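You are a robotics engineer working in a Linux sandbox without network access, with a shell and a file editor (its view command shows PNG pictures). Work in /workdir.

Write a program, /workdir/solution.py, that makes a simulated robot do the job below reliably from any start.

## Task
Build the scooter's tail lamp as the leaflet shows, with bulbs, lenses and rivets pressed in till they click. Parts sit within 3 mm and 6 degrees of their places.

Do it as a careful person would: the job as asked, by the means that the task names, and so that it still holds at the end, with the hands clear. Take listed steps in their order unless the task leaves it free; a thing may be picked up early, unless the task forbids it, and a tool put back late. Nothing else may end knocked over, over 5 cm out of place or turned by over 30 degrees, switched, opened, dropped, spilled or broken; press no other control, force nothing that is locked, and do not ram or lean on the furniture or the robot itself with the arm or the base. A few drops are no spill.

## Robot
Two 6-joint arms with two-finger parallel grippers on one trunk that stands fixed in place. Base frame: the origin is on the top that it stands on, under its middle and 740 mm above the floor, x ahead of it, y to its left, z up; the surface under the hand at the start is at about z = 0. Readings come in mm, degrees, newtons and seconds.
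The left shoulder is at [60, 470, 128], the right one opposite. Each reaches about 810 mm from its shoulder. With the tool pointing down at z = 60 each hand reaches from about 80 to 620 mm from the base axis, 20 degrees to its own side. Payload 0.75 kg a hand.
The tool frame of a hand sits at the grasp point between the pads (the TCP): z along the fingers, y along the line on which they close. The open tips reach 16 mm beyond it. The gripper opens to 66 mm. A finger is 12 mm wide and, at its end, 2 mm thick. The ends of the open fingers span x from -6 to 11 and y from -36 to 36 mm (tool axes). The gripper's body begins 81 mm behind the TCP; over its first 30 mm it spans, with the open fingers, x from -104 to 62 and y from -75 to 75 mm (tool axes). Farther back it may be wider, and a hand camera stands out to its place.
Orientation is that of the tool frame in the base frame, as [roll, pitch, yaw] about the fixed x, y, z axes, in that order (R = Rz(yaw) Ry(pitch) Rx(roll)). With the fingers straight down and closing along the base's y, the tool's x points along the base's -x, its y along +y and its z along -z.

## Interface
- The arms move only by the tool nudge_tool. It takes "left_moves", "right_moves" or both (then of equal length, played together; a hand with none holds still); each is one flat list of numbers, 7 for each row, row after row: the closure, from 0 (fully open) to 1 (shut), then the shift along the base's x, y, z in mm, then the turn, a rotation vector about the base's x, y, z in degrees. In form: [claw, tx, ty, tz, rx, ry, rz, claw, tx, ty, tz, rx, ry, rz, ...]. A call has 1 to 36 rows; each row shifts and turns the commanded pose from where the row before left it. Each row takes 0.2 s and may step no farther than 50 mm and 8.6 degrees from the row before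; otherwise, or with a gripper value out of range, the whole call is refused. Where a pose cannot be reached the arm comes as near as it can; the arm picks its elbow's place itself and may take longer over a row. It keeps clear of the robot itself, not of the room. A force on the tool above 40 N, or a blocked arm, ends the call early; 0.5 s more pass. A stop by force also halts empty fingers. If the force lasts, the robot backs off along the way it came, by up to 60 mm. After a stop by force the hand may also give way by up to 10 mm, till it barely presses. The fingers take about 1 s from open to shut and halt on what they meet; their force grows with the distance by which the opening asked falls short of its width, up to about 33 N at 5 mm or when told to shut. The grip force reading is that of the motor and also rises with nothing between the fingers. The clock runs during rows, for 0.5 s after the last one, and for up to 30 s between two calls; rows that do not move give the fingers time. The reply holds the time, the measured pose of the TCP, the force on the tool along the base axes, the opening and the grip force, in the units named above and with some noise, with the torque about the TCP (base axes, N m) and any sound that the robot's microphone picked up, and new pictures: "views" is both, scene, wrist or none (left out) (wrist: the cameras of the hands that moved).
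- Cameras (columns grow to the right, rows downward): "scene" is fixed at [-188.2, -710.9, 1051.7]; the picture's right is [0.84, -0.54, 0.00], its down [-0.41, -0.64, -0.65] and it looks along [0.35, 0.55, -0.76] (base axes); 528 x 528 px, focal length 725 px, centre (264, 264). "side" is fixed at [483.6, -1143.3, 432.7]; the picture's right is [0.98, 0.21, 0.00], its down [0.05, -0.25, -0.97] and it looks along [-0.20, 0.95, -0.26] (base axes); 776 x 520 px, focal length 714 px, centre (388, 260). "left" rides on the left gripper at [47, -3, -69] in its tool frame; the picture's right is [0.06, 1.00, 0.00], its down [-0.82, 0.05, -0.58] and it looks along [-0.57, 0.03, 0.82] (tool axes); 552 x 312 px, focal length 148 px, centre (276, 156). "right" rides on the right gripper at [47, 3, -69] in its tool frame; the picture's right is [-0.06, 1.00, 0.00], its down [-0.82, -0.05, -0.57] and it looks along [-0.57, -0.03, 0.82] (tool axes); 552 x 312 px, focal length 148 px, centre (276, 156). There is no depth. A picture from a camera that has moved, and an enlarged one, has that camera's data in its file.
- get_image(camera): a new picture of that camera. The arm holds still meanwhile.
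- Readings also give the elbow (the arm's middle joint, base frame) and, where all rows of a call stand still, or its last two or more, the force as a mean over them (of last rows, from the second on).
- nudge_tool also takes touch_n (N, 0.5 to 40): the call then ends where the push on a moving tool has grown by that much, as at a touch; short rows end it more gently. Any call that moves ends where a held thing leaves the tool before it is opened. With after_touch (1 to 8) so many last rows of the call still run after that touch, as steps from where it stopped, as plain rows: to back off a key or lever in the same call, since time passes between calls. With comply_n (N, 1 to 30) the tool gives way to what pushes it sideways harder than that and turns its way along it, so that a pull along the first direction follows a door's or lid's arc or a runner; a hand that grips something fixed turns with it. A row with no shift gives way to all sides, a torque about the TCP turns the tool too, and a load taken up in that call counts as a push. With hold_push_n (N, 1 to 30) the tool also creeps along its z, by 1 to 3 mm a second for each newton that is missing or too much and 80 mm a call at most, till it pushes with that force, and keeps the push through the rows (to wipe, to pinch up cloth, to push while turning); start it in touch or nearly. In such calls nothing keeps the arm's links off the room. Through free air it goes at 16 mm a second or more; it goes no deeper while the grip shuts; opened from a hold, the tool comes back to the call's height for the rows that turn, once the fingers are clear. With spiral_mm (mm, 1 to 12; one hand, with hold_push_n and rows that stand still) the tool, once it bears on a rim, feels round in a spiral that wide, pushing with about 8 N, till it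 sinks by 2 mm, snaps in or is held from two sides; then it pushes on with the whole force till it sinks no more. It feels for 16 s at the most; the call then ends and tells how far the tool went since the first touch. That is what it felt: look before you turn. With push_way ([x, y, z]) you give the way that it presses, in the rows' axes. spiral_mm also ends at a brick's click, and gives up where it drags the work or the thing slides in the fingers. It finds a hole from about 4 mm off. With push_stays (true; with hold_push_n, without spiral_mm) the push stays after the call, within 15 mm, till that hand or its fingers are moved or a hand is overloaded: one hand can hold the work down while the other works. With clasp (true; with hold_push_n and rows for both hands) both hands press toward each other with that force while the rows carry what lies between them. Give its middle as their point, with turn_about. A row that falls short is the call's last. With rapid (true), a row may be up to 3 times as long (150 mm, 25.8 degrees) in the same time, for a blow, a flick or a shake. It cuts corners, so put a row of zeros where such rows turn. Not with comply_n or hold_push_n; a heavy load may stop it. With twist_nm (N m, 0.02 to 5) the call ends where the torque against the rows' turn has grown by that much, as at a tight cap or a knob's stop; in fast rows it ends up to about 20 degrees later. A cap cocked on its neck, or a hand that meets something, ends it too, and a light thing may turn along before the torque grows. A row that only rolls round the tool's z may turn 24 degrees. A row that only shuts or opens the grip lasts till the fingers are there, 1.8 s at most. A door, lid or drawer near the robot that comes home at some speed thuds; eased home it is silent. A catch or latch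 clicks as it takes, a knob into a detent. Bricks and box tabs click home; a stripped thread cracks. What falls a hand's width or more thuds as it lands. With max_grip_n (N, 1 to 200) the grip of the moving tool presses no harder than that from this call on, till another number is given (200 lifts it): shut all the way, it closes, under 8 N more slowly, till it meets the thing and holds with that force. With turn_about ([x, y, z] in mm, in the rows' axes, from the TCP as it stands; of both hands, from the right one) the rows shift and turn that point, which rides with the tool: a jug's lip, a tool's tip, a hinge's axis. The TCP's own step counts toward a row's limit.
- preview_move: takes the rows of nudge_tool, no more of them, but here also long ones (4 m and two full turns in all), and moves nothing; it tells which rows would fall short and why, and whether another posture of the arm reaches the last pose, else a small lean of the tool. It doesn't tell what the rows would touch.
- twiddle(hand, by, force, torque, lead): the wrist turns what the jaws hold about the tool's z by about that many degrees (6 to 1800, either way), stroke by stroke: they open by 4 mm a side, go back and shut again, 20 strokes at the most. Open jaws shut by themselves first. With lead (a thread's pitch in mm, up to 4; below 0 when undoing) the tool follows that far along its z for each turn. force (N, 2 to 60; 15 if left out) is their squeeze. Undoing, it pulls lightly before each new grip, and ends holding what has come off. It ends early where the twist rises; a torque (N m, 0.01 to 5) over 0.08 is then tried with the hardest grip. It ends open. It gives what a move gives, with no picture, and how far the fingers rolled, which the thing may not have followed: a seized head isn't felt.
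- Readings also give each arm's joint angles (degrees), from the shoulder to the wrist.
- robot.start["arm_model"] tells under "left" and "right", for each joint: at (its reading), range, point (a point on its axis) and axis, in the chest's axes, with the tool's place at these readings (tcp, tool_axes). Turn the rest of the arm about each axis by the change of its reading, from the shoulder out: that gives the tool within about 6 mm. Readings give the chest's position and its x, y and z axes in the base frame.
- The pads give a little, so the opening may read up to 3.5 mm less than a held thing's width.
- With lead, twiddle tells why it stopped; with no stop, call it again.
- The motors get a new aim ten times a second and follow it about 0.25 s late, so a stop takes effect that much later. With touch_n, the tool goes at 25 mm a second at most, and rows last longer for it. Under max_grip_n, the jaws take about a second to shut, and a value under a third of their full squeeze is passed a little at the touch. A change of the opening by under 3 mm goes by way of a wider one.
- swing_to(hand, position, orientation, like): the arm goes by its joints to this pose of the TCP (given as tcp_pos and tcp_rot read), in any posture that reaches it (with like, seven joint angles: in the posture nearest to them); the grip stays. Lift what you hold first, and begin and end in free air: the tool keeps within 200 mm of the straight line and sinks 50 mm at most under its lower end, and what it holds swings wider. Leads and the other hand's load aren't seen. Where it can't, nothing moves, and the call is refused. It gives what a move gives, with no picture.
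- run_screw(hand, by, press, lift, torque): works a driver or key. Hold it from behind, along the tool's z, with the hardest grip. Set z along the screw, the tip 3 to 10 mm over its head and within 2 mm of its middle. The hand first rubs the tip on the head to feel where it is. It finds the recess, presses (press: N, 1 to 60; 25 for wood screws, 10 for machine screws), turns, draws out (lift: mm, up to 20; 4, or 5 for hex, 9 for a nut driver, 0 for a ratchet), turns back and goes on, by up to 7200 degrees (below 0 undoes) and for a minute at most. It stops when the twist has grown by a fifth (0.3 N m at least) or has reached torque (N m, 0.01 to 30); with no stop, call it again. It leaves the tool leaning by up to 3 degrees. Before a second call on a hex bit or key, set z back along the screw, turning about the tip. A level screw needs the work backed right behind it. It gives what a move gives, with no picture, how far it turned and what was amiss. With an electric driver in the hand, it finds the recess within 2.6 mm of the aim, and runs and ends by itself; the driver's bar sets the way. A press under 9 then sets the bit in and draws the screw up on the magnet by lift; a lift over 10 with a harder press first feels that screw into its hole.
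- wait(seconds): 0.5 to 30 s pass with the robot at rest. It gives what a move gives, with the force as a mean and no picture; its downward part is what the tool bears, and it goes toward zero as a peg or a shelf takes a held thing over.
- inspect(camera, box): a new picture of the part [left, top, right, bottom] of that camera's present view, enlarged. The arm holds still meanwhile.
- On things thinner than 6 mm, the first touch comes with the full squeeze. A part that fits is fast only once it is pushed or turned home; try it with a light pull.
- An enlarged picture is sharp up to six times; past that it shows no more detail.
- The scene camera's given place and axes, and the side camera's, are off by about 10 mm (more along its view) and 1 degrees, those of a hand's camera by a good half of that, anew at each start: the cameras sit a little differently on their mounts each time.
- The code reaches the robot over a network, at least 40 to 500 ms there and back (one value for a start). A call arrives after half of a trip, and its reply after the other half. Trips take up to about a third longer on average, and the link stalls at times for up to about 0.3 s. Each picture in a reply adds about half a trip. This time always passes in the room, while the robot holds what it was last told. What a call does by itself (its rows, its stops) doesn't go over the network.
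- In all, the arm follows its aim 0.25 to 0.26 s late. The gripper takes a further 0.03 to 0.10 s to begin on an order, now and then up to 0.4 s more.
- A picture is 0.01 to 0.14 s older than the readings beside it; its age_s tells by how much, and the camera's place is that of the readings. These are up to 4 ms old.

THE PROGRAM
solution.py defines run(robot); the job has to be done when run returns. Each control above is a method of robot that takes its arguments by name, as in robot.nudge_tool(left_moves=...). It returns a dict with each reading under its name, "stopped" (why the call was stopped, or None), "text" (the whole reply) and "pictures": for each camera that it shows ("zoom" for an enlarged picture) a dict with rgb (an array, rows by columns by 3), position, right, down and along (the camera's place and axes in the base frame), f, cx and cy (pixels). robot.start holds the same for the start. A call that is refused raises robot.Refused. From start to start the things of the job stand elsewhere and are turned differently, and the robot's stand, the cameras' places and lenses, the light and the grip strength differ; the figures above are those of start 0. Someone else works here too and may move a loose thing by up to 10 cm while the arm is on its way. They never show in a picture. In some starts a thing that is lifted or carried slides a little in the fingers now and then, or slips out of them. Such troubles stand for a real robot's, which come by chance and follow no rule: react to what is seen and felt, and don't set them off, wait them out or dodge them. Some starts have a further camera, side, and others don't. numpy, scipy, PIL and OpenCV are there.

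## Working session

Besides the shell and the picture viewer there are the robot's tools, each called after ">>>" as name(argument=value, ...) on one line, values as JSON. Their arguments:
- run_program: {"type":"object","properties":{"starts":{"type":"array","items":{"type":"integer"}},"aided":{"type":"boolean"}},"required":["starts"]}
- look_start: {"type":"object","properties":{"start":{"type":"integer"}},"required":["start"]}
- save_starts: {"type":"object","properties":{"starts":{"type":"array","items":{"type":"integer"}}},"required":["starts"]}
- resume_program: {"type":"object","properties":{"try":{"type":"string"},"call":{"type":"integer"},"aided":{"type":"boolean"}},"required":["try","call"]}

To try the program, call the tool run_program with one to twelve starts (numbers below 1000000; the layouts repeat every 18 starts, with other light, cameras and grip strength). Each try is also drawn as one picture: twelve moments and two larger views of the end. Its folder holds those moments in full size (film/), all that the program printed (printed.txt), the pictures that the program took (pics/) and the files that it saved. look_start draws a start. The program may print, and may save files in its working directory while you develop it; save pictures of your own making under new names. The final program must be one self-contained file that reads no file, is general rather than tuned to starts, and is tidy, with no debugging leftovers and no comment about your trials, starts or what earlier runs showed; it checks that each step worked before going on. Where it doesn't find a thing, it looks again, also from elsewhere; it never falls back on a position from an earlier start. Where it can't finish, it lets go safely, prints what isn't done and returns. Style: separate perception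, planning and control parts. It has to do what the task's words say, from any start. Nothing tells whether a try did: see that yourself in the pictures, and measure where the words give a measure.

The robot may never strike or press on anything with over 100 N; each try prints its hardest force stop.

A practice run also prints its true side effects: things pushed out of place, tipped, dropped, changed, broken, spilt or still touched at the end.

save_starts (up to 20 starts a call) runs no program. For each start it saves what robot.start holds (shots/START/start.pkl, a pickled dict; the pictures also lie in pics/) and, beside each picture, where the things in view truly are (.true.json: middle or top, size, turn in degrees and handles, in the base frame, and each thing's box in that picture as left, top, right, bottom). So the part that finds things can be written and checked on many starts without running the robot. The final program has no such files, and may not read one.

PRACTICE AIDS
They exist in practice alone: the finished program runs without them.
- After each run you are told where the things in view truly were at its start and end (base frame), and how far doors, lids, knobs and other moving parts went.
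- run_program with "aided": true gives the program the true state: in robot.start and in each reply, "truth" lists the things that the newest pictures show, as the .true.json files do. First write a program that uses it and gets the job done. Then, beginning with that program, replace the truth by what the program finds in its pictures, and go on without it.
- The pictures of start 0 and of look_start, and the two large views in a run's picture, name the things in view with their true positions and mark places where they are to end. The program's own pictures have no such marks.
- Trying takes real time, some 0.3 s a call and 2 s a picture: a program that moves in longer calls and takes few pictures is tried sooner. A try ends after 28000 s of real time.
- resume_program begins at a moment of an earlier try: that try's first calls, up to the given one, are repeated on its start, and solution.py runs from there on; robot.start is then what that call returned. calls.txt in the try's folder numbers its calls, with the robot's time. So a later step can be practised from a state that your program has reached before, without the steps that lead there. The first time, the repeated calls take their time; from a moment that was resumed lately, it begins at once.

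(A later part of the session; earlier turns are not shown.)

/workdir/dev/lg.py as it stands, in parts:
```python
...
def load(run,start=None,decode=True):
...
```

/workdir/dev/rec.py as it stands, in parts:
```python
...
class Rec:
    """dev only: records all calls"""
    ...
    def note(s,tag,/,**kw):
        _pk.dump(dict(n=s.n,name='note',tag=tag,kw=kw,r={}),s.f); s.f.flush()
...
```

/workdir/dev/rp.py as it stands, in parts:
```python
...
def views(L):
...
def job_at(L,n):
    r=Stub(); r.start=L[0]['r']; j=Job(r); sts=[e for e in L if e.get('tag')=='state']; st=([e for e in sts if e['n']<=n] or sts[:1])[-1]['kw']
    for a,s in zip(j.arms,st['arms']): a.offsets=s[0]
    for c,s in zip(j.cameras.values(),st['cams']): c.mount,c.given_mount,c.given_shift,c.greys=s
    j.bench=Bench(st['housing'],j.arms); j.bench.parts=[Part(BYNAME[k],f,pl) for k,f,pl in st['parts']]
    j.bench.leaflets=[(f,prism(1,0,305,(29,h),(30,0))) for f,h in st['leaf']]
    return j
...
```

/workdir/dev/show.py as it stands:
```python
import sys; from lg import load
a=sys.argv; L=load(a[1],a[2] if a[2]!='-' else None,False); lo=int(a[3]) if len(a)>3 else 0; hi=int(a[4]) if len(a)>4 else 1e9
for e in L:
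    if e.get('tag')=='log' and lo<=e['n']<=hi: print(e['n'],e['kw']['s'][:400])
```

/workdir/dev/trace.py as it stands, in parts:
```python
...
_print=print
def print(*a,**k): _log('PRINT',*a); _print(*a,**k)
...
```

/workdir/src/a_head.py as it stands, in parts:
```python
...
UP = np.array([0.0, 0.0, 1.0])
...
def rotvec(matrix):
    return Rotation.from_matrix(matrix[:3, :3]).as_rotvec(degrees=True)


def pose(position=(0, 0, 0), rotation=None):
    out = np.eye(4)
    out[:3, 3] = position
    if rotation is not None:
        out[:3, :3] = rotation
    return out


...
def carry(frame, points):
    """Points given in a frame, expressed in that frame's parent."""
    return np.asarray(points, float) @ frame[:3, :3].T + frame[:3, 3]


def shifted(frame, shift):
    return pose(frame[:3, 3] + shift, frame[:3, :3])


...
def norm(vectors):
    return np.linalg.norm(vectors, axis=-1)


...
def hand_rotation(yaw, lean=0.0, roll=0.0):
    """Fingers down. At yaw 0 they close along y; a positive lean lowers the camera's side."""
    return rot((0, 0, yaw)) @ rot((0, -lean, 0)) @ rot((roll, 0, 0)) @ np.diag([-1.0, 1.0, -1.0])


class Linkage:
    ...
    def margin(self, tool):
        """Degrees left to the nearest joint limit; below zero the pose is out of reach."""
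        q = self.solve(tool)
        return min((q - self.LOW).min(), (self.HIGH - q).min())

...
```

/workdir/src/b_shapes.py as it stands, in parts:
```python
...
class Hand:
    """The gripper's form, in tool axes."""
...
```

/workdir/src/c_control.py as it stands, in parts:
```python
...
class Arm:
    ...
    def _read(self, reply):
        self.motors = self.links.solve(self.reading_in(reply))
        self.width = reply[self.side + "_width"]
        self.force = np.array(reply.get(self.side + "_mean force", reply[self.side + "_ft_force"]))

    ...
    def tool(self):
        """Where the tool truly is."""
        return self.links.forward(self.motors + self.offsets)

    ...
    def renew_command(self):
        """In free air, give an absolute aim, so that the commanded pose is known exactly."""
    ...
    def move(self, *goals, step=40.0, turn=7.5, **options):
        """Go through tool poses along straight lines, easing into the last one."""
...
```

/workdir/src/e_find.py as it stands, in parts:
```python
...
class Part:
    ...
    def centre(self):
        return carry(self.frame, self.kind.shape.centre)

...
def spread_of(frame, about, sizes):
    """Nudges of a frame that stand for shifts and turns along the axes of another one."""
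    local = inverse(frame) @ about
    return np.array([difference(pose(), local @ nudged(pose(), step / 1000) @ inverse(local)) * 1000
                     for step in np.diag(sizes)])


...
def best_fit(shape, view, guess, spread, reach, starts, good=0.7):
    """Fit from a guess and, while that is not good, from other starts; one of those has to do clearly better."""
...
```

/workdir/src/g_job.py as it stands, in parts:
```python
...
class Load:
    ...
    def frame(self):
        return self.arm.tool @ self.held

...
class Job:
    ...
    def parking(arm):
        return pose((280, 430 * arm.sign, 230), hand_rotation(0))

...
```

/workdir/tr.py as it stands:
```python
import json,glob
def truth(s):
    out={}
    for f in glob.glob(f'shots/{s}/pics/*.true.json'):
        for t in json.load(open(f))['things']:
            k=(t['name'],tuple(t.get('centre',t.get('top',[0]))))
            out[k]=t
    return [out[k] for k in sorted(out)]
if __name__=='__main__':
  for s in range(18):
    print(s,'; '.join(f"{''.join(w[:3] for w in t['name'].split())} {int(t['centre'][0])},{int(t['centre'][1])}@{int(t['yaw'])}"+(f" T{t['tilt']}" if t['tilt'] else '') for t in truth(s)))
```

>>> run_program(starts=[38,39,40,41,42,43,46,51])

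```text
start 38: the program ran to its end; ended at 654 s after 319 calls; force stops 0; side effects: none; picture: runs/015_start38/film.png
truly, at the start (base frame, mm): long reflector middle [368.0, -38.0, 10.0], turned 77.0 degrees; round reflector middle [117.0, 26.0, 10.0], turned -58.0 degrees; round reflector middle [86.0, 176.0, 10.0], turned -90.0 degrees; black lamp surround middle [464.0, -64.0, 7.0], turned 91.0 degrees; clear stop bulb middle [445.0, -242.0, 21.0], turned -115.0 degrees; clear stop bulb middle [107.0, -159.0, 21.0], turned 79.0 degrees; orange indicator bulb middle [178.0, -44.0, 19.0], turned -73.0 degrees; orange indicator bulb middle [391.0, -125.0, 19.0], turned 56.0 degrees; red lens middle [432.0, 303.0, 24.0], turned -155.0 degrees; orange lens middle [388.0, 198.0, 24.0], turned -33.0 degrees; orange lens middle [303.0, 182.0, 24.0], turned -160.0 degrees; push rivet middle [309.0, 8.0, 12.0], turned 52.0 degrees; push rivet middle [182.0, -79.0, 12.0], turned 65.0 degrees; bulb board middle [303.0, -255.0, 10.0], turned -90.0 degrees; large lapped valve middle [274.0, -405.0, 40.0], turned -90.0 degrees; tail lamp leaflet middle [614.0, -63.0, 133.0], turned -89.0 degrees
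truly, at the end (base frame, mm): long reflector middle [263.0, -40.0, 44.0], turned 90.0 degrees; round reflector middle [263.0, -116.0, 44.0], turned -88.0 degrees; round reflector middle [263.0, 36.0, 44.0], turned -60.0 degrees; black lamp surround middle [464.0, -64.0, 7.0], turned 91.0 degrees; clear stop bulb middle [263.0, -20.0, 57.0], turned -90.0 degrees; clear stop bulb middle [263.0, -60.0, 57.0], turned 90.0 degrees; orange indicator bulb middle [263.0, 36.0, 55.0], turned -90.0 degrees; orange indicator bulb middle [263.0, -116.0, 55.0], turned 90.0 degrees; red lens middle [432.0, 303.0, 24.0], turned -155.0 degrees; orange lens middle [388.0, 198.0, 24.0], turned -33.0 degrees; orange lens middle [263.0, -116.0, 58.0], turned 155.0 degrees; push rivet middle [309.0, 8.0, 12.0], turned 52.0 degrees; push rivet middle [182.0, -79.0, 12.0], turned 65.0 degrees; large lapped valve middle [274.0, -405.0, 40.0], turned -90.0 degrees; small lapped valve middle [274.0, -465.0, 40.0], turned -90.0 degrees; piston box middle [275.0, 460.0, 25.0], turned -86.0 degrees
truly, parts that move: brown carton right wall turns from 90 (shut) to 0 (open) degrees: 2 at the start, 2 to 2 on the way, 2 at the end
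orange lens: it is not where it was
orange lens: it is not where it was
Cannot finish: a orange lens is nowhere to be seen
Not done: orange lens not fitted; red lens not fitted; surround not fitted; rivet not fitted; rivet not fitted

start 39: the program ran to its end; ended at 688 s after 299 calls; force stops 0; side effects: none; picture: runs/015_start39/film.png
truly, at the start (base frame, mm): long reflector middle [137.0, 37.0, 10.0], turned 3.0 degrees; round reflector middle [82.0, 102.0, 10.0], turned 162.0 degrees; round reflector middle [329.0, -100.0, 10.0], turned 33.0 degrees; black lamp surround middle [465.0, -40.0, 7.0], turned -90.0 degrees; clear stop bulb middle [423.0, -272.0, 21.0], turned -53.0 degrees; clear stop bulb middle [119.0, -57.0, 21.0], turned 83.0 degrees; orange indicator bulb middle [290.0, -346.0, 19.0], turned -34.0 degrees; orange indicator bulb middle [115.0, -122.0, 19.0], turned 24.0 degrees; red lens middle [357.0, 166.0, 24.0], turned 159.0 degrees; orange lens middle [143.0, 200.0, 24.0], turned -163.0 degrees; orange lens middle [360.0, 18.0, 24.0], turned -10.0 degrees; push rivet middle [389.0, -178.0, 12.0], turned 139.0 degrees; push rivet middle [366.0, -48.0, 12.0], turned 28.0 degrees; bulb board middle [304.0, -255.0, 10.0], turned -90.0 degrees; large lapped valve middle [274.0, -405.0, 40.0], turned -90.0 degrees; hollow dowel middle [225.0, -405.0, 18.0], turned -90.0 degrees
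truly, at the end (base frame, mm): long reflector middle [263.0, -40.0, 44.0], turned 90.0 degrees; round reflector middle [263.0, 36.0, 44.0], turned -167.0 degrees; round reflector middle [263.0, -115.0, 44.0], turned 93.0 degrees; black lamp surround middle [465.0, -40.0, 7.0], turned -90.0 degrees; clear stop bulb middle [423.0, -272.0, 21.0], turned -53.0 degrees; clear stop bulb middle [263.0, -20.0, 57.0], turned 91.0 degrees; orange indicator bulb middle [290.0, -346.0, 19.0], turned -34.0 degrees; orange indicator bulb middle [115.0, -122.0, 19.0], turned 24.0 degrees; red lens middle [357.0, 166.0, 24.0], turned 159.0 degrees; orange lens middle [143.0, 200.0, 24.0], turned -163.0 degrees; orange lens middle [360.0, 18.0, 24.0], turned -10.0 degrees; push rivet middle [389.0, -178.0, 12.0], turned 139.0 degrees; push rivet middle [366.0, -48.0, 12.0], turned 28.0 degrees; large lapped valve middle [274.0, -405.0, 40.0], turned -90.0 degrees; small lapped valve middle [274.0, -465.0, 40.0], turned -90.0 degrees; piston box middle [275.0, 460.0, 25.0], turned -86.0 degrees
truly, parts that move: brown carton back top flap turns from 90 (shut) to 0 (open) degrees: 0 at the start, 0 to 0 on the way, 0 at the end; brown carton right top flap turns from 90 (shut) to 0 (open) degrees: -0 at the start, -0 to -0 on the way, -0 at the end; brown carton back bottom flap turns from 90 (shut) to 0 (open) degrees: 0 at the start, 0 to 0 on the way, 0 at the end
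long reflector: it is not where it was
clear bulb: it is not where it was
clear bulb: it is not where it was
clear bulb: there is no way to take it
Cannot finish: a clear bulb is nowhere to be seen
Not done: clear bulb not fitted; orange bulb not fitted; orange bulb not fitted; orange lens not fitted; orange lens not fitted; red lens not fitted; surround not fitted; rivet not fitted; rivet not fitted

start 40: the program ran to its end; ended at 620 s after 301 calls; force stops 0; side effects: none; picture: runs/015_start40/film.png
truly, at the start (base frame, mm): long reflector middle [111.0, 38.0, 10.0], turned 20.0 degrees; round reflector middle [332.0, -17.0, 10.0], turned 131.0 degrees; round reflector middle [131.0, 187.0, 10.0], turned -24.0 degrees; black lamp surround middle [449.0, 38.0, 7.0], turned -92.0 degrees; clear stop bulb middle [212.0, -91.0, 21.0], turned -87.0 degrees; clear stop bulb middle [142.0, -240.0, 21.0], turned -95.0 degrees; orange indicator bulb middle [193.0, -261.0, 19.0], turned 145.0 degrees; orange indicator bulb middle [119.0, -135.0, 19.0], turned -173.0 degrees; red lens middle [328.0, 269.0, 24.0], turned 74.0 degrees; orange lens middle [474.0, 396.0, 24.0], turned -49.0 degrees; orange lens middle [314.0, -102.0, 24.0], turned -21.0 degrees; push rivet middle [424.0, -162.0, 12.0], turned -112.0 degrees; push rivet middle [346.0, 103.0, 12.0], turned 35.0 degrees; bulb board middle [303.0, -205.0, 10.0], turned -90.0 degrees; large lapped valve middle [274.0, -355.0, 40.0], turned -90.0 degrees; hollow dowel middle [225.0, -355.0, 18.0], turned -90.0 degrees
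truly, at the end (base frame, mm): long reflector middle [263.0, 10.0, 44.0], turned 90.0 degrees; round reflector middle [264.0, -65.0, 44.0], turned 176.0 degrees; round reflector middle [263.0, 86.0, 44.0], turned -9.0 degrees; black lamp surround middle [263.0, 10.0, 41.0], turned -90.0 degrees; clear stop bulb middle [263.0, 30.0, 57.0], turned -91.0 degrees; clear stop bulb middle [263.0, -10.0, 57.0], turned -90.0 degrees; orange indicator bulb middle [263.0, 86.0, 55.0], turned 90.0 degrees; orange indicator bulb middle [263.0, -66.0, 55.0], turned 90.0 degrees; red lens middle [263.0, 10.0, 58.0], turned 90.0 degrees; orange lens middle [263.0, 86.0, 58.0], turned 176.0 degrees; orange lens middle [263.0, -66.0, 58.0], turned 54.0 degrees; push rivet middle [263.0, -107.0, 37.0], turned -67.0 degrees; push rivet middle [263.0, 127.0, 37.0], turned 5.0 degrees; small lapped valve middle [274.0, -415.0, 40.0], turned -90.0 degrees; large lapped valve middle [274.0, -355.0, 40.0], turned -90.0 degrees; piston box middle [275.0, 510.0, 25.0], turned -86.0 degrees
truly, parts that move: brown carton right top flap turns from 90 (shut) to 0 (open) degrees: -0 at the start, -0 to -0 on the way, -0 at the end
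orange lens: it is not where it was
The tail lamp is built.

start 41: the program ran to its end; ended at 670 s after 332 calls; force stops 0; side effects: none; picture: runs/015_start41/film.png
truly, at the start (base frame, mm): long reflector middle [183.0, -81.0, 10.0], turned -121.0 degrees; round reflector middle [362.0, 364.0, 10.0], turned -90.0 degrees; round reflector middle [181.0, 283.0, 10.0], turned 70.0 degrees; black lamp surround middle [453.0, -5.0, 7.0], turned -95.0 degrees; clear stop bulb middle [486.0, -167.0, 21.0], turned 87.0 degrees; clear stop bulb middle [350.0, 4.0, 21.0], turned -179.0 degrees; orange indicator bulb middle [190.0, -245.0, 19.0], turned 100.0 degrees; orange indicator bulb middle [113.0, -51.0, 19.0], turned 172.0 degrees; red lens middle [196.0, 123.0, 24.0], turned 67.0 degrees; orange lens middle [358.0, 139.0, 24.0], turned -114.0 degrees; orange lens middle [330.0, 223.0, 24.0], turned 71.0 degrees; push rivet middle [326.0, -105.0, 12.0], turned 142.0 degrees; push rivet middle [450.0, -289.0, 12.0], turned -40.0 degrees; large lapped valve middle [274.0, -355.0, 40.0], turned -90.0 degrees; bulb board middle [304.0, -205.0, 10.0], turned -90.0 degrees; small lapped valve middle [274.0, -415.0, 40.0], turned -90.0 degrees
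truly, at the end (base frame, mm): long reflector middle [263.0, 11.0, 44.0], turned -90.0 degrees; round reflector middle [263.0, -66.0, 44.0], turned -150.0 degrees; round reflector middle [263.0, 87.0, 44.0], turned 69.0 degrees; black lamp surround middle [263.0, 10.0, 41.0], turned -90.0 degrees; clear stop bulb middle [263.0, 30.0, 57.0], turned 91.0 degrees; clear stop bulb middle [263.0, -10.0, 57.0], turned 89.0 degrees; orange indicator bulb middle [263.0, -66.0, 55.0], turned 90.0 degrees; orange indicator bulb middle [263.0, 86.0, 55.0], turned -90.0 degrees; red lens middle [263.0, 10.0, 58.0], turned 90.0 degrees; orange lens middle [263.0, 86.0, 58.0], turned -128.0 degrees; orange lens middle [263.0, -66.0, 58.0], turned 42.0 degrees; push rivet middle [263.0, 127.0, 37.0], turned 157.0 degrees; push rivet middle [263.0, -107.0, 37.0], turned 51.0 degrees; small lapped valve middle [274.0, -415.0, 40.0], turned -90.0 degrees; large lapped valve middle [274.0, -355.0, 40.0], turned -90.0 degrees; hollow dowel middle [225.0, -415.0, 18.0], turned -90.0 degrees
truly, parts that move: brown carton right top flap turns from 90 (shut) to 0 (open) degrees: -0 at the start, -0 to -0 on the way, -0 at the end
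long reflector: it is not where it was
The tail lamp is built.

start 42: the program ran to its end; ended at 729 s after 350 calls; force stops 0; side effects: none; picture: runs/015_start42/film.png
truly, at the start (base frame, mm): long reflector middle [484.0, -259.0, 10.0], turned 104.0 degrees; round reflector middle [361.0, 186.0, 10.0], turned 61.0 degrees; round reflector middle [211.0, 54.0, 10.0], turned -28.0 degrees; black lamp surround middle [474.0, -64.0, 7.0], turned -95.0 degrees; clear stop bulb middle [195.0, -332.0, 21.0], turned -107.0 degrees; clear stop bulb middle [146.0, -110.0, 21.0], turned 173.0 degrees; orange indicator bulb middle [201.0, -89.0, 19.0], turned 52.0 degrees; orange indicator bulb middle [306.0, -163.0, 19.0], turned -94.0 degrees; red lens middle [346.0, -82.0, 24.0], turned 84.0 degrees; orange lens middle [174.0, 165.0, 24.0], turned -123.0 degrees; orange lens middle [507.0, 220.0, 24.0], turned 52.0 degrees; push rivet middle [346.0, -168.0, 12.0], turned 127.0 degrees; push rivet middle [202.0, -255.0, 12.0], turned -86.0 degrees; bulb board middle [304.0, -255.0, 10.0], turned -90.0 degrees; large lapped valve middle [274.0, -405.0, 40.0], turned -90.0 degrees; hollow dowel middle [225.0, -405.0, 18.0], turned -90.0 degrees
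truly, at the end (base frame, mm): long reflector middle [263.0, -40.0, 44.0], turned 90.0 degrees; round reflector middle [263.0, 36.0, 44.0], turned 42.0 degrees; round reflector middle [263.0, -116.0, 44.0], turned 48.0 degrees; black lamp surround middle [474.0, -64.0, 7.0], turned -95.0 degrees; clear stop bulb middle [263.0, -20.0, 57.0], turned -90.0 degrees; clear stop bulb middle [263.0, -60.0, 57.0], turned 90.0 degrees; orange indicator bulb middle [263.0, -116.0, 55.0], turned 90.0 degrees; orange indicator bulb middle [263.0, 36.0, 55.0], turned -90.0 degrees; red lens middle [346.0, -82.0, 24.0], turned 84.0 degrees; orange lens middle [263.0, 36.0, 58.0], turned -138.0 degrees; orange lens middle [507.0, 220.0, 24.0], turned 52.0 degrees; push rivet middle [346.0, -168.0, 12.0], turned 127.0 degrees; push rivet middle [202.0, -255.0, 12.0], turned -86.0 degrees; large lapped valve middle [274.0, -405.0, 40.0], turned -90.0 degrees; small lapped valve middle [274.0, -465.0, 40.0], turned -90.0 degrees; piston box middle [275.0, 460.0, 25.0], turned -86.0 degrees
truly, parts that move: brown carton right top flap turns from 90 (shut) to 0 (open) degrees: -0 at the start, -0 to -0 on the way, -0 at the end
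orange bulb: there is no way to take it
orange lens: it is not where it was
orange lens: it is not where it was
Cannot finish: a orange lens is nowhere to be seen
Not done: orange lens not fitted; red lens not fitted; surround not fitted; rivet not fitted; rivet not fitted

start 43: the program ran to its end; ended at 694 s after 312 calls; force stops 0; side effects: none; picture: runs/015_start43/film.png
truly, at the start (base frame, mm): long reflector middle [334.0, 123.0, 10.0], turned -119.0 degrees; round reflector middle [154.0, 197.0, 10.0], turned -132.0 degrees; round reflector middle [230.0, 241.0, 10.0], turned -143.0 degrees; black lamp surround middle [456.0, 65.0, 7.0], turned -89.0 degrees; clear stop bulb middle [162.0, -147.0, 21.0], turned 49.0 degrees; clear stop bulb middle [372.0, -175.0, 21.0], turned 89.0 degrees; orange indicator bulb middle [112.0, -169.0, 19.0], turned -130.0 degrees; orange indicator bulb middle [413.0, -324.0, 19.0], turned 106.0 degrees; red lens middle [347.0, -18.0, 24.0], turned -174.0 degrees; orange lens middle [154.0, 36.0, 24.0], turned 30.0 degrees; orange lens middle [385.0, 336.0, 24.0], turned 158.0 degrees; push rivet middle [224.0, -145.0, 12.0], turned 1.0 degrees; push rivet middle [426.0, -185.0, 12.0], turned -143.0 degrees; bulb board middle [303.0, -255.0, 10.0], turned -90.0 degrees; large lapped valve middle [274.0, -405.0, 40.0], turned -90.0 degrees; tail lamp leaflet middle [611.0, -88.0, 133.0], turned -91.0 degrees
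truly, at the end (base frame, mm): long reflector middle [263.0, -40.0, 44.0], turned -90.0 degrees; round reflector middle [263.0, 35.0, 44.0], turned -117.0 degrees; round reflector middle [263.0, -116.0, 44.0], turned -131.0 degrees; black lamp surround middle [263.0, -39.0, 41.0], turned -90.0 degrees; clear stop bulb middle [263.0, -60.0, 57.0], turned 90.0 degrees; clear stop bulb middle [263.0, -20.0, 57.0], turned 90.0 degrees; orange indicator bulb middle [263.0, -116.0, 55.0], turned -88.0 degrees; orange indicator bulb middle [263.0, 36.0, 55.0], turned 90.0 degrees; red lens middle [263.0, -40.0, 58.0], turned -90.0 degrees; orange lens middle [263.0, 36.0, 58.0], turned 30.0 degrees; orange lens middle [263.0, -116.0, 58.0], turned 38.0 degrees; push rivet middle [263.0, -157.0, 37.0], turned 76.0 degrees; push rivet middle [263.0, 77.0, 37.0], turned -82.0 degrees; large lapped valve middle [274.0, -405.0, 40.0], turned -90.0 degrees; small lapped valve middle [274.0, -465.0, 40.0], turned -90.0 degrees; piston box middle [275.0, 460.0, 25.0], turned -86.0 degrees
truly, parts that move: brown carton right top flap turns from 90 (shut) to 0 (open) degrees: -0 at the start, -0 to -0 on the way, -0 at the end
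The tail lamp is built.

start 46: the program ran to its end; ended at 706 s after 304 calls; force stops 0; side effects: none; picture: runs/015_start46/film.png
truly, at the start (base frame, mm): long reflector middle [377.0, 149.0, 10.0], turned 12.0 degrees; round reflector middle [225.0, 72.0, 10.0], turned -17.0 degrees; round reflector middle [455.0, 218.0, 10.0], turned -99.0 degrees; black lamp surround middle [463.0, -83.0, 7.0], turned -92.0 degrees; clear stop bulb middle [137.0, -124.0, 21.0], turned 36.0 degrees; clear stop bulb middle [173.0, -280.0, 21.0], turned 177.0 degrees; orange indicator bulb middle [52.0, -76.0, 19.0], turned 142.0 degrees; orange indicator bulb middle [350.0, -27.0, 19.0], turned 139.0 degrees; red lens middle [282.0, 264.0, 24.0], turned -137.0 degrees; orange lens middle [123.0, 80.0, 24.0], turned 156.0 degrees; orange lens middle [305.0, 69.0, 24.0], turned 11.0 degrees; push rivet middle [438.0, -300.0, 12.0], turned 140.0 degrees; push rivet middle [359.0, -81.0, 12.0], turned -48.0 degrees; bulb board middle [303.0, -255.0, 10.0], turned -90.0 degrees; large lapped valve middle [274.0, -405.0, 40.0], turned -90.0 degrees; tail lamp leaflet middle [618.0, -115.0, 133.0], turned -89.0 degrees
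truly, at the end (base frame, mm): long reflector middle [263.0, -40.0, 44.0], turned -90.0 degrees; round reflector middle [263.0, -117.0, 44.0], turned -64.0 degrees; round reflector middle [263.0, 37.0, 44.0], turned -144.0 degrees; black lamp surround middle [263.0, -40.0, 41.0], turned -90.0 degrees; clear stop bulb middle [263.0, -60.0, 57.0], turned 90.0 degrees; clear stop bulb middle [263.0, -20.0, 57.0], turned -90.0 degrees; orange indicator bulb middle [263.0, 36.0, 55.0], turned 88.0 degrees; red lens middle [263.0, -40.0, 58.0], turned 90.0 degrees; orange lens middle [263.0, 36.0, 58.0], turned 140.0 degrees; orange lens middle [263.0, -116.0, 58.0], turned 85.0 degrees; push rivet middle [263.0, -157.0, 37.0], turned -165.0 degrees; push rivet middle [263.0, 77.0, 37.0], turned -63.0 degrees; large lapped valve middle [274.0, -405.0, 40.0], turned -90.0 degrees; small lapped valve middle [274.0, -465.0, 40.0], turned -90.0 degrees; piston box middle [275.0, 460.0, 25.0], turned -86.0 degrees; valve block middle [249.0, -435.0, 16.0], turned -90.0 degrees
truly, parts that move: brown carton right top flap turns from 90 (shut) to 0 (open) degrees: -0 at the start, -0 to -0 on the way, -0 at the end
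The tail lamp is built.

start 51: the program ran to its end; ended at 556 s after 236 calls; force stops 0; side effects: none; picture: runs/015_start51/film.png
truly, at the start (base frame, mm): long reflector middle [150.0, -29.0, 10.0], turned -36.0 degrees; round reflector middle [160.0, 105.0, 10.0], turned 145.0 degrees; round reflector middle [302.0, 167.0, 10.0], turned 19.0 degrees; black lamp surround middle [443.0, -66.0, 7.0], turned 98.0 degrees; clear stop bulb middle [288.0, -170.0, 21.0], turned -161.0 degrees; clear stop bulb middle [65.0, -334.0, 21.0], turned 144.0 degrees; orange indicator bulb middle [358.0, -160.0, 19.0], turned -118.0 degrees; orange indicator bulb middle [191.0, -215.0, 19.0], turned -111.0 degrees; red lens middle [334.0, 64.0, 24.0], turned -100.0 degrees; orange lens middle [467.0, 130.0, 24.0], turned 9.0 degrees; orange lens middle [579.0, 174.0, 24.0], turned 107.0 degrees; push rivet middle [471.0, -342.0, 12.0], turned 73.0 degrees; push rivet middle [144.0, -130.0, 12.0], turned -180.0 degrees; large lapped valve middle [274.0, -405.0, 40.0], turned -90.0 degrees; bulb board middle [304.0, -255.0, 10.0], turned -90.0 degrees; small lapped valve middle [274.0, -465.0, 40.0], turned -90.0 degrees
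truly, at the end (base frame, mm): long reflector middle [263.0, -39.0, 44.0], turned -90.0 degrees; round reflector middle [263.0, -116.0, 44.0], turned 131.0 degrees; round reflector middle [263.0, 35.0, 44.0], turned 4.0 degrees; black lamp surround middle [443.0, -66.0, 7.0], turned 98.0 degrees; clear stop bulb middle [263.0, -20.0, 57.0], turned -90.0 degrees; clear stop bulb middle [65.0, -334.0, 21.0], turned 144.0 degrees; orange indicator bulb middle [358.0, -160.0, 19.0], turned -118.0 degrees; orange indicator bulb middle [191.0, -215.0, 19.0], turned -111.0 degrees; red lens middle [334.0, 64.0, 24.0], turned -100.0 degrees; orange lens middle [467.0, 130.0, 24.0], turned 9.0 degrees; orange lens middle [579.0, 174.0, 24.0], turned 107.0 degrees; push rivet middle [471.0, -342.0, 12.0], turned 73.0 degrees; push rivet middle [144.0, -130.0, 12.0], turned -180.0 degrees; large lapped valve middle [274.0, -405.0, 40.0], turned -90.0 degrees; small lapped valve middle [274.0, -465.0, 40.0], turned -90.0 degrees; hollow dowel middle [225.0, -405.0, 18.0], turned -90.0 degrees
truly, parts that move: brown carton back wall turns from 90 (shut) to 0 (open) degrees: 178 at the start, 178 to 178 on the way, 178 at the end; brown carton right top flap turns from 90 (shut) to 0 (open) degrees: -0 at the start, -0 to -0 on the way, -0 at the end
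clear bulb: the fingers do not get down beside it
clear bulb: the fingers do not get down beside it
clear bulb: the fingers do not get down beside it
clear bulb: the fingers do not get down beside it
clear bulb: the fingers do not get down beside it
clear bulb: the fingers do not get down beside it
clear bulb: the fingers do not get down beside it
clear bulb: the fingers do not get down beside it
clear bulb: the fingers do not get down beside it
clear bulb: the fingers do not get down beside it
clear bulb: the fingers do not get down beside it
Cannot finish: a clear bulb will not go in
Not done: clear bulb not fitted; orange bulb not fitted; orange bulb not fitted; orange lens not fitted; orange lens not fitted; red lens not fitted; surround not fitted; rivet not fitted; rivet not fitted
```

```bash
cd /workdir; for s in 38 39 40 42; do echo "-- $s"; ./py dev/show.py 15 $s | grep -B1 "find\|PRINT" | grep -v "^--\|==\|sits\|Not done" | cut -c1-190; done; ./py dev/rp.py 15 51 143 160
```

```text
-- 38
46 housing 262.5 -38.5 1.3 90.0 [10, 10]
73 find 13 views tip 0 want 13 got 13 []
216 locate None sup 0.99/0.99/0.48#2
216 PRINT orange lens: it is not where it was
220 find 2 views tip 0 want 1 got 1 [('orange lens', '387 199 26', '0.97')]
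222 locate None sup 1.00/1.00/0.42#2
222 PRINT orange lens: it is not where it was
226 find 2 views tip 0 want 1 got 0 []
226 find 2 views tip 90 want 1 got 0 []
226 find 2 views tip 180 want 1 got 0 []
234 find 4 views tip 0 want 1 got 0 []
234 find 4 views tip 90 want 1 got 0 []
234 find 4 views tip 180 want 1 got 0 []
262 find 13 views tip 0 want 1 got 0 []
262 find 13 views tip 90 want 1 got 0 []
262 find 13 views tip 180 want 1 got 0 []
290 find 13 views tip 0 want 1 got 0 []
290 find 13 views tip 90 want 1 got 0 []
290 find 13 views tip 180 want 1 got 0 []
318 find 13 views tip 0 want 1 got 0 []
318 find 13 views tip 90 want 1 got 0 []
318 find 13 views tip 180 want 1 got 0 []
318 PRINT Cannot finish: a orange lens is nowhere to be seen
-- 39
46 housing 261.1 -41.3 -0.8 89.9 [10, 10]
73 find 13 views tip 0 want 13 got 13 []
76 locate None sup 0.12/0.13/0.13#7
76 PRINT long reflector: it is not where it was
80 find 2 views tip 0 want 1 got 1 [('long reflector', '181 80 10', '0.82')]
131 locate None sup 0.76/0.76/0.34#2
131 PRINT clear bulb: it is not where it was
160 find 2 views tip 0 want 1 got 1 [('clear bulb', '421 -275 15', '0.92')]
162 locate None sup 0.94/0.94/0.48#2
162 PRINT clear bulb: it is not where it was
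166 find 2 views tip 0 want 1 got 0 []
166 find 2 views tip 90 want 1 got 0 []
166 find 2 views tip 180 want 1 got 0 []
174 find 4 views tip 0 want 1 got 0 []
174 find 4 views tip 90 want 1 got 0 []
174 find 4 views tip 180 want 1 got 0 []
201 find 13 views tip 0 want 1 got 0 []
201 find 13 views tip 90 want 1 got 1 [('clear bulb', '620 -215 10', '0.30')]
201 PRINT clear bulb: there is no way to take it
206 find 2 views tip 0 want 1 got 0 []
206 find 2 views tip 90 want 1 got 0 []
206 find 2 views tip 180 want 1 got 0 []
214 find 4 views tip 0 want 1 got 0 []
214 find 4 views tip 90 want 1 got 0 []
214 find 4 views tip 180 want 1 got 0 []
241 find 13 views tip 0 want 1 got 0 []
241 find 13 views tip 90 want 1 got 0 []
241 find 13 views tip 180 want 1 got 0 []
269 find 13 views tip 0 want 1 got 0 []
269 find 13 views tip 90 want 1 got 0 []
269 find 13 views tip 180 want 1 got 0 []
298 find 13 views tip 0 want 1 got 0 []
298 find 13 views tip 90 want 1 got 0 []
298 find 13 views tip 180 want 1 got 0 []
298 PRINT Cannot finish: a clear bulb is nowhere to be seen
-- 40
46 housing 262.8 7.5 -1.5 89.8 [10, 10]
73 find 13 views tip 0 want 13 got 13 []
215 locate None sup 0.76/0.76/0.44#2
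215 PRINT orange lens: it is not where it was
219 find 2 views tip 0 want 1 got 1 [('orange lens', '474 394 20', '0.89')]
301 PRINT The tail lamp is built.
-- 42
46 housing 257.3 -39.1 -1.8 90.1 [10, 10]
73 find 13 views tip 0 want 13 got 12 []
205 find 13 views tip 0 want 1 got 0 []
205 find 13 views tip 90 want 1 got 0 []
205 find 13 views tip 180 want 1 got 1 [('orange bulb', '198 -89 22', '0.63')]
205 PRINT orange bulb: there is no way to take it
210 find 2 views tip 0 want 1 got 1 [('orange bulb', '196 -89 14', '0.98')]
246 locate None sup 0.89/0.89/0.36#2
246 PRINT orange lens: it is not where it was
250 find 2 views tip 0 want 1 got 1 [('orange lens', '503 221 18', '0.87')]
252 locate None sup 0.90/0.90/0.37#2
252 PRINT orange lens: it is not where it was
256 find 2 views tip 0 want 1 got 0 []
256 find 2 views tip 90 want 1 got 0 []
256 find 2 views tip 180 want 1 got 0 []
264 find 4 views tip 0 want 1 got 0 []
264 find 4 views tip 90 want 1 got 0 []
264 find 4 views tip 180 want 1 got 0 []
292 find 13 views tip 0 want 1 got 0 []
292 find 13 views tip 90 want 1 got 0 []
292 find 13 views tip 180 want 1 got 0 []
320 find 13 views tip 0 want 1 got 0 []
320 find 13 views tip 90 want 1 got 0 []
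320 find 13 views tip 180 want 1 got 0 []
349 find 13 views tip 0 want 1 got 0 []
349 find 13 views tip 90 want 1 got 0 []
349 find 13 views tip 180 want 1 got 0 []
349 PRINT Cannot finish: a orange lens is nowhere to be seen
143     locate -0.1 0.1 0.1 -0.0 -0.0 0.1 z -0.2 like 1.00 sup 1.00/1.00/0.92#14
144 r 8 sum [ 0.  -0.1  0.1] pad [  67.5 -333.1  109. ] w 45.1 F [-0. -1. -0.] q [ 80. -22. 131.   5.  81.  27.]  
145     locate 0.3 0.3 -0.1 -0.0 -0.0 -0.2 z -0.3 like 1.00 sup 1.00/1.00/0.92#14
146 r 8 sum [-0.4 -0.1 -0.1] pad [  66.8 -333.   109.3] w 45.1 F [ 0.  0. -0.] q [ 80. -22. 131.   4.  81.  28.]  
147     locate -0.4 -0.1 0.0 -0.0 -0.0 0.0 z -0.3 like 1.00 sup 1.00/1.00/0.91#14
148 r 8 sum [ 0.3 -0.1 -0. ] pad [  67.9 -333.3  108.4] w 45.1 F [-0. -0. -1.] q [ 80. -22. 131.   5.  81.  27.]  
149     locate 0.1 -0.0 -0.0 -0.0 -0.0 0.1 z -0.3 like 1.00 sup 1.00/1.00/0.92#14
150 r 15 sum [  0.1   0.5 -39.4] pad [  68.4 -333.3   69.8] w 34.2 F [ 0. -1. -1.] q [ 80. -18. 136.   5.  72.  27.]  
150     PRINT clear bulb: the fingers do not get down beside it
150     == clear bulb
151 r 17 sum [-2.7  0.  39.3] pad [  67.4 -333.1  108.8] w 45.1 F [-1. -1. -1.] q [ 90. -21. 130.  -2.  82.  -7.]  
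152     locate -0.1 0.0 0.0 -0.0 -0.0 0.0 z -0.3 like 1.00 sup 0.96/0.96/0.93#14
153 r 8 sum [ 0.1 -0.1  0. ] pad [  67.7 -332.5  109.6] w 45.1 F [-0. -1. -1.] q [ 89. -21. 130.  -1.  82.  -7.]  
154     locate 0.1 -0.0 -0.0 -0.0 0.0 179.9 z -0.4 like 1.00 sup 0.96/0.96/0.95#14
155 r 8 sum [-0.1  0.1  0. ] pad [  67.  -332.2  109.5] w 45.1 F [ 1.  0. -1.] q [ 90. -21. 130.  -1.  82.  -7.]  
156     locate 0.0 -0.1 -0.0 -0.0 0.0 0.1 z -0.4 like 1.00 sup 0.98/0.98/0.94#14
157 r 8 sum [-0.1 -0.1  0. ] pad [  68.7 -333.3  110. ] w 45.1 F [ 0. -0.  0.] q [ 89. -21. 130.  -2.  82.  -7.]  
158     locate 0.0 0.1 -0.0 0.0 0.0 -0.1 z -0.4 like 1.00 sup 1.00/1.00/0.95#14
159 r 15 sum [  0.2   0.4 -39.4] pad [  68. -334.   70.] w 34.2 F [ 0. -1. -1.] q [ 89. -17. 136.  -2.  72.  -6.]  
159     PRINT clear bulb: the fingers do not get down beside it
159     == clear bulb
160 r 29 sum [ 0.8 -4.2 40.9] pad [  68.1 -332.7  109.4] w 45.1 F [ 0. -1. -1.] q [105. -18. 130. -12.  85. 146.]  
```

```bash
cd /workdir && cat > /tmp/v.py <<'E'
from rp import *
L=load(15,51,False); j=job_at(L,150); a=j.arms[1]
for i,e in enumerate(L):
    if e.get('tag')=='log' and 'get down' in e['kw']['s']:
        r=L[i-1]['r']; a._read(r); print(e['n'],carry(a.tool,Hand.PAD),a.motors.round(),a.tool[:3,2], [l for l in r['text'].split('\n') if 'short' in l or 'reach' in l or 'itself' in l][:1] if e['n']<160 else '')
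print(L[-3]['r'].keys())
E
./py /tmp/v.py; cat > /tmp/w.py <<'E'
from rp import *
out=[]
for run,s in eval(sys.argv[1]):
    L=load(run,s); txt=[]
    for v in views(L):
        for f in v.fits:
            if f['what']=='locate':
                k=BYNAME[f['kind']]; fr=f['guess'] if f['frame'] is None else f['frame']; p=Part(k,fr)
                if out and norm(out[-1]-p.centre)<5: continue
                out.append(p.centre)
                ft=best_fit(k.shape.plain,v,fr,spread_of(fr,pose(p.centre),(5,5,4,.01,.01,5 if k.oblong else .01)),5.,[shifted(fr,(0,0,8))])
                txt.append(f"{k.name[:2]+k.name.split()[-1][0]}{v.side[0].upper()}{norm(p.centre[:2]-(60,470 if v.side=='left' else -470)):.0f}:{ft.frame[2,3]:.1f}")
    print(s,' '.join(txt))
E
./py /tmp/w.py "[(14,s) for s in (36,37,45,48)]+[(15,38),(15,39)]" & ./py /tmp/w.py "[(15,s) for s in (40,41,42,43,46,51)]"; wait
```

```text
141 [  67.51 -329.74   71.89] [ 95. -19. 136.  -6.  71. -29.] [ 0.11 -0.12 -0.99] ["right hand out of reach, approached as far as the arm can: row 1 (row 1: the arm would meet the robot's body; short by 4.0 mm and 0.0 degrees)"]
150 [  68.41 -333.26   69.84] [ 80. -18. 136.   5.  72.  27.] [-0.1  -0.14 -0.99] []
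159 [  68.04 -333.98   70.01] [ 89. -17. 136.  -2.  72.  -6.] [ 0.03 -0.17 -0.98] []
168 [  65.37 -329.19   81.14] [106. -15. 133. -12.  78. 149.] [ 0.28 -0.19 -0.94] 
179 [  67.63 -331.65   79.86] [116. -36. 145. -21.  68.  87.] [ 0.26  0.22 -0.94] 
189 [  66.91 -332.24   78.82] [  72.  -13.  133.   11.   78. -149.] [-0.26 -0.21 -0.94] 
199 [  66.38 -332.07   78.69] [ 66. -15. 134.  14.  77.  38.] [-0.32 -0.14 -0.94] 
208 [  67.96 -332.41   78.27] [ 95. -19. 135.  -5.  74. -29.] [ 0.11 -0.14 -0.98] 
217 [  66.34 -331.83   78.63] [ 80. -19. 135.   5.  74.  26.] [-0.11 -0.14 -0.98] 
226 [  67.1  -331.77   79.28] [ 89. -17. 134.  -1.  74.  -7.] [ 0.02 -0.17 -0.98] 
235 [  66.29 -331.23   83.06] [105. -15. 134. -12.  79. 148.] [ 0.28 -0.19 -0.94] 
dict_keys(['stopped', 'text', 'time_s', 'left_tcp_pos', 'left_tcp_rot', 'left_ft_force', 'left_wrist_torque', 'left_width', 'left_gripper_force', 'left_joint angles', 'left_elbow', 'right_tcp_pos', 'right_tcp_rot', 'right_ft_force', 'right_wrist_torque', 'right_width', 'right_gripper_force', 'right_joint angles', 'right_elbow', "right joints allow a turn about the tool's z of", 'chest position', 'chest axes', 'pictures'])
40 lorR510:0.1 rorL295:-0.7 rorR526:-1.6 clbR406:-1.1 clbR243:-0.6 orbR338:-1.8 orbR245:-0.9 orlR445:-1.5 orlL421:-2.5 orlL421:-2.3 relL337:-1.3 susL583:-0.4 rirR472:-2.2 rirL467:-1.3
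41 lorR411:4.9 lorR350:-0.3 rorL328:1.6 rorL226:1.1 clbL552:-0.6 clbR532:1.0 orbL522:-0.6 orbR265:0.3 orlL370:0.6 orlL450:0.5 relL374:0.2 susR616:1.8 rirR441:1.8 rirL634:0.3
42 lorR473:-1.7 rorL409:-1.8 rorR543:-1.8 clbR368:-1.7 clbR191:-1.8 orbR391:-2.4 orbR404:-2.9 orlL323:-1.7 orlL508:-3.8
43 lorL447:1.2 rorL291:0.8 rorL290:1.1 clbR432:-1.3 clbR338:-0.1 orbR385:-1.4 orbR305:-1.0 orlR514:0.2 orlL359:0.2 relR536:-0.4 susL572:1.5 rirR466:-0.3 rirR365:0.4
46 lorL455:-0.9 rorL473:-1.0 rorL433:0.1 clbR353:-0.8 clbR220:-0.9 orbR528:-1.7 orbR394:-0.9 orlR553:-0.8 orlL473:-1.9 relL307:-0.7 susR557:-1.6 rirR412:-1.0 rirL628:-0.8
51 lorL508:-0.3 rorL388:0.0 rorR584:-0.5 clbR379:-1.3 clbR136:-0.9
36 lorL539:0.1 rorL467:-0.2 rorR529:-3.6 clbR458:-1.3 clbR322:-0.8 orbL408:-1.2 orbR207:-1.9 orlL453:-1.5 orlR522:-0.8 orlL493:-1.0 relL285:-0.5 susR544:-0.6 rirR484:-0.1 rirR422:-0.3
37 lorR471:-0.0 rorL454:0.8 rorR443:0.1 clbR523:-0.9 clbR328:-0.6 orbR373:-0.8 orbR197:-1.1 orlL320:0.2 orlR451:-0.2 orlL316:0.4 relR573:-0.4 susL640:0.4 rirR438:0.2 rirR462:0.3
45 lorR171:1.6 rorR447:2.4 rorL449:1.1 clbR347:0.8 clbR525:0.8 orbR416:1.7 orbR316:9.0 orlL507:2.4 orlR521:1.3 orlL308:1.7 relR607:2.3 susR589:2.7 susL654:2.3 rirR453:2.3 rirR511:2.0
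48 lorR484:1.0 rorL456:0.8 rorR355:0.8 clbR453:0.6 clbR437:-0.1 orbL543:-0.1 orbR421:-1.4 orlL315:0.5 orlR522:0.2 orlL441:-0.5 relL414:0.5 susR569:1.8 rirR209:-0.1 rirL489:3.9
38 lorR532:2.5 rorR500:0.5 rorL293:0.7 clbR449:2.4 clbR316:0.4 orbR480:1.9 orbL525:0.5 orlL376:2.1 orlL425:2.8
39 lorR512:1.4 lorR564:0.2 rorL368:-1.1 rorR455:-0.7 clbR410:-2.1 clbL529:-2.2 clbR410:-2.5
```

```bash
cd /workdir && cat > dev/e8.py <<'E'
def run(robot):
    robot=Rec(robot); j=Job(robot); a=j.arms[1]; a.renew_command(); a.move(j.parking(a))
    def prev(tool,claw=.5):
        rows=[]; cur=a.command
        for g in (shifted(tool,130*UP),tool):
            rows+=[claw,*(g-cur)[:3,3],*rotvec(g[:3,:3]@cur[:3,:3].T)]; cur=g
        r=robot.preview_move(right_moves=[float(x) for x in rows]); robot.note('prev',tool=tool,text=r['text']); return r
    r=prev(pose((65,-334,27),hand_rotation(0))@pose(-Hand.PAD)); _print({k:v for k,v in r.items() if k!='pictures'})
    r=prev(pose((265,-234,27),hand_rotation(0))@pose(-Hand.PAD)); _print(r['text'])
    for lean in (0,20,40,60,-20,-40):
        for yaw in range(-90,181,45):
            t=pose((65,-334,27),hand_rotation(yaw,lean))@pose(-Hand.PAD)
            if a.links.margin(t)>-5: prev(t)
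    for ang in (90,45,0):
        for d in (120,145,155,165,180):
            for yaw in (0,90): prev(pose((60+d*np.cos(np.radians(ang)),-470+d*np.sin(np.radians(ang)),27),hand_rotation(yaw))@pose(-Hand.PAD))
    for p in ((52,-76),(75,-62),(60,-50),(70,0),(90,0),(110,0),(0,-80),(0,-110)):
        for yaw in (0,45,90,135): prev(pose((*p,22),hand_rotation(yaw))@pose(-Hand.PAD))
E
./build dev/e8.py
```

```text
(no output)
```

>>> run_program(starts=[15], aided=true)

```text
start 15: the program ran to its end; ended at 14 s after 99 calls; force stops 0; side effects: none; picture: runs/016_start15/film.png
truly, at the start (base frame, mm): long reflector middle [150.0, -29.0, 10.0], turned -36.0 degrees; round reflector middle [160.0, 105.0, 10.0], turned 145.0 degrees; round reflector middle [302.0, 167.0, 10.0], turned 19.0 degrees; black lamp surround middle [443.0, -66.0, 7.0], turned 98.0 degrees; clear stop bulb middle [288.0, -170.0, 21.0], turned -161.0 degrees; clear stop bulb middle [65.0, -334.0, 21.0], turned 144.0 degrees; orange indicator bulb middle [358.0, -160.0, 19.0], turned -118.0 degrees; orange indicator bulb middle [191.0, -215.0, 19.0], turned -111.0 degrees; red lens middle [334.0, 64.0, 24.0], turned -100.0 degrees; orange lens middle [467.0, 130.0, 24.0], turned 9.0 degrees; orange lens middle [579.0, 174.0, 24.0], turned 107.0 degrees; push rivet middle [471.0, -342.0, 12.0], turned 73.0 degrees; push rivet middle [144.0, -130.0, 12.0], turned -180.0 degrees; bulb board middle [304.0, -255.0, 10.0], turned -90.0 degrees; large lapped valve middle [274.0, -405.0, 40.0], turned -90.0 degrees; hollow dowel middle [225.0, -405.0, 18.0], turned -90.0 degrees
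truly, at the end (base frame, mm): long reflector middle [150.0, -29.0, 10.0], turned -36.0 degrees; round reflector middle [160.0, 105.0, 10.0], turned 145.0 degrees; round reflector middle [302.0, 167.0, 10.0], turned 19.0 degrees; black lamp surround middle [443.0, -66.0, 7.0], turned 98.0 degrees; clear stop bulb middle [288.0, -170.0, 21.0], turned -161.0 degrees; clear stop bulb middle [65.0, -334.0, 21.0], turned 144.0 degrees; orange indicator bulb middle [358.0, -160.0, 19.0], turned -118.0 degrees; orange indicator bulb middle [191.0, -215.0, 19.0], turned -111.0 degrees; red lens middle [334.0, 64.0, 24.0], turned -100.0 degrees; orange lens middle [467.0, 130.0, 24.0], turned 9.0 degrees; orange lens middle [579.0, 174.0, 24.0], turned 107.0 degrees; push rivet middle [471.0, -342.0, 12.0], turned 73.0 degrees; push rivet middle [144.0, -130.0, 12.0], turned -180.0 degrees; large lapped valve middle [274.0, -405.0, 40.0], turned -90.0 degrees; small lapped valve middle [274.0, -465.0, 40.0], turned -90.0 degrees; valve block middle [249.0, -435.0, 16.0], turned -90.0 degrees
osture reaches the last pose from here)", 'right hand would fall short': "row 2 (row 2: the arm would meet the robot's body; short by 72.0 mm and 0.0 degrees; no clear posture reaches the last pose from here)", 'truth': [{'name': 'long reflector', 'centre': [150.0, -29.0, 10.0], 'size': [84.0, 36.0, 20.0], 'yaw': -36.0, 'tilt': 0, 'foot_top_z': [0.0, 20.0]}, {'name': 'round reflector', 'centre': [160.0, 105.0, 10.0], 'size': [36.0, 36.0, 20.0], 'yaw': 145.0, 'tilt': 0, 'foot_top_z': [0.0, 20.0]}, {'name': 'round reflector', 'centre': [302.0, 167.0, 10.0], 'size': [36.0, 36.0, 20.0], 'yaw': 19.0, 'tilt': 0, 'foot_top_z': [0.0, 20.0]}, {'name': 'black lamp surround', 'centre': [443.0, -66.0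, 7.0], 'size': [261.0, 57.0, 14.0], 'yaw': 98.0, 'tilt': 0, 'foot_top_z': [0.0, 14.0]}, {'name': 'clear stop bulb', 'centre': [288.0, -170.0, 21.0], 'size': [20.0, 20.0, 41.0], 'yaw': -161.0, 'tilt': 0, 'foot_top_z': [0.0, 41.0]}, {'name': 'clear stop bulb', 'centre': [65.0, -334.0, 21.0], 'size': [20.0, 20.0, 41.0], 'yaw': 144.0, 'tilt': 0, 'foot_top_z': [0.0, 41.0]}, {'name': 'orange indicator bulb', 'centre': [358.0, -160.0, 19.0], 'size': [15.0, 15.0, 37.0], 'yaw': -118.0, 'tilt': 0, 'foot_top_z': [0.0, 37.0]}, {'name': 'orange indicator bulb', 'centre': [191.0, -215.0, 19.0], 'size': [15.0, 15.0, 37.0], 'yaw': -111.0, 'tilt': 0, 'foot_top_z': [0.0, 37.0]}, {'name': 'red lens', 'centre': [334.0, 64.0, 24.0], 'size': [94.0, 46.0, 48.0], 'yaw': -100.0, 'tilt': 0, 'foot_top_z': [0.0, 49.0]}, {'name': 'orange lens', 'centre': [467.0, 130.0, 24.0], 'size': [46.0, 46.0, 48.0], 'yaw': 9.0, 'tilt': 0, 'foot_top_z': [0.0, 49.0]}, {'name': 'orange lens', 'centre': [579.0, 174.0, 24.0], 'size': [46.0, 46.0, 48.0], 'yaw': 107.0, 'tilt': 0, 'foot_top_z': [0.0, 49.0]}, {'name': 'push rivet', 'centre': [471.0, -342.0, 12.0], 'size': [16.0, 16.0, 24.0], 'yaw': 73.0, 'tilt': 0, 'foot_top_z': [0.0, 24.0]}, {'name': 'push rivet', 'centre': [144.0, -130.0, 12.0], 'size': [16.0, 16.0, 24.0], 'yaw': -180.0, 'tilt': 0, 'foot_top_z': [0.0, 24.0]}, {'name': 'large lapped valve', 'centre': [274.0, -405.0, 40.0], 'size': [25.0, 25.0, 68.0], 'yaw': -90.0, 'tilt': 0, 'foot_top_z': [6.0, 74.0]}, {'name': 'small lapped valve', 'centre': [274.0, -465.0, 40.0], 'size': [21.0, 21.0, 68.0], 'yaw': -90.0, 'tilt': 0, 'foot_top_z': [6.0, 74.0]}, {'name': 'valve block', 'centre': [249.0, -435.0, 16.0], 'size': [120.0, 87.0, 32.0], 'yaw': -90.0, 'tilt': 0, 'foot_top_z': [0.0, 32.0]}]}
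every row is in reach
```

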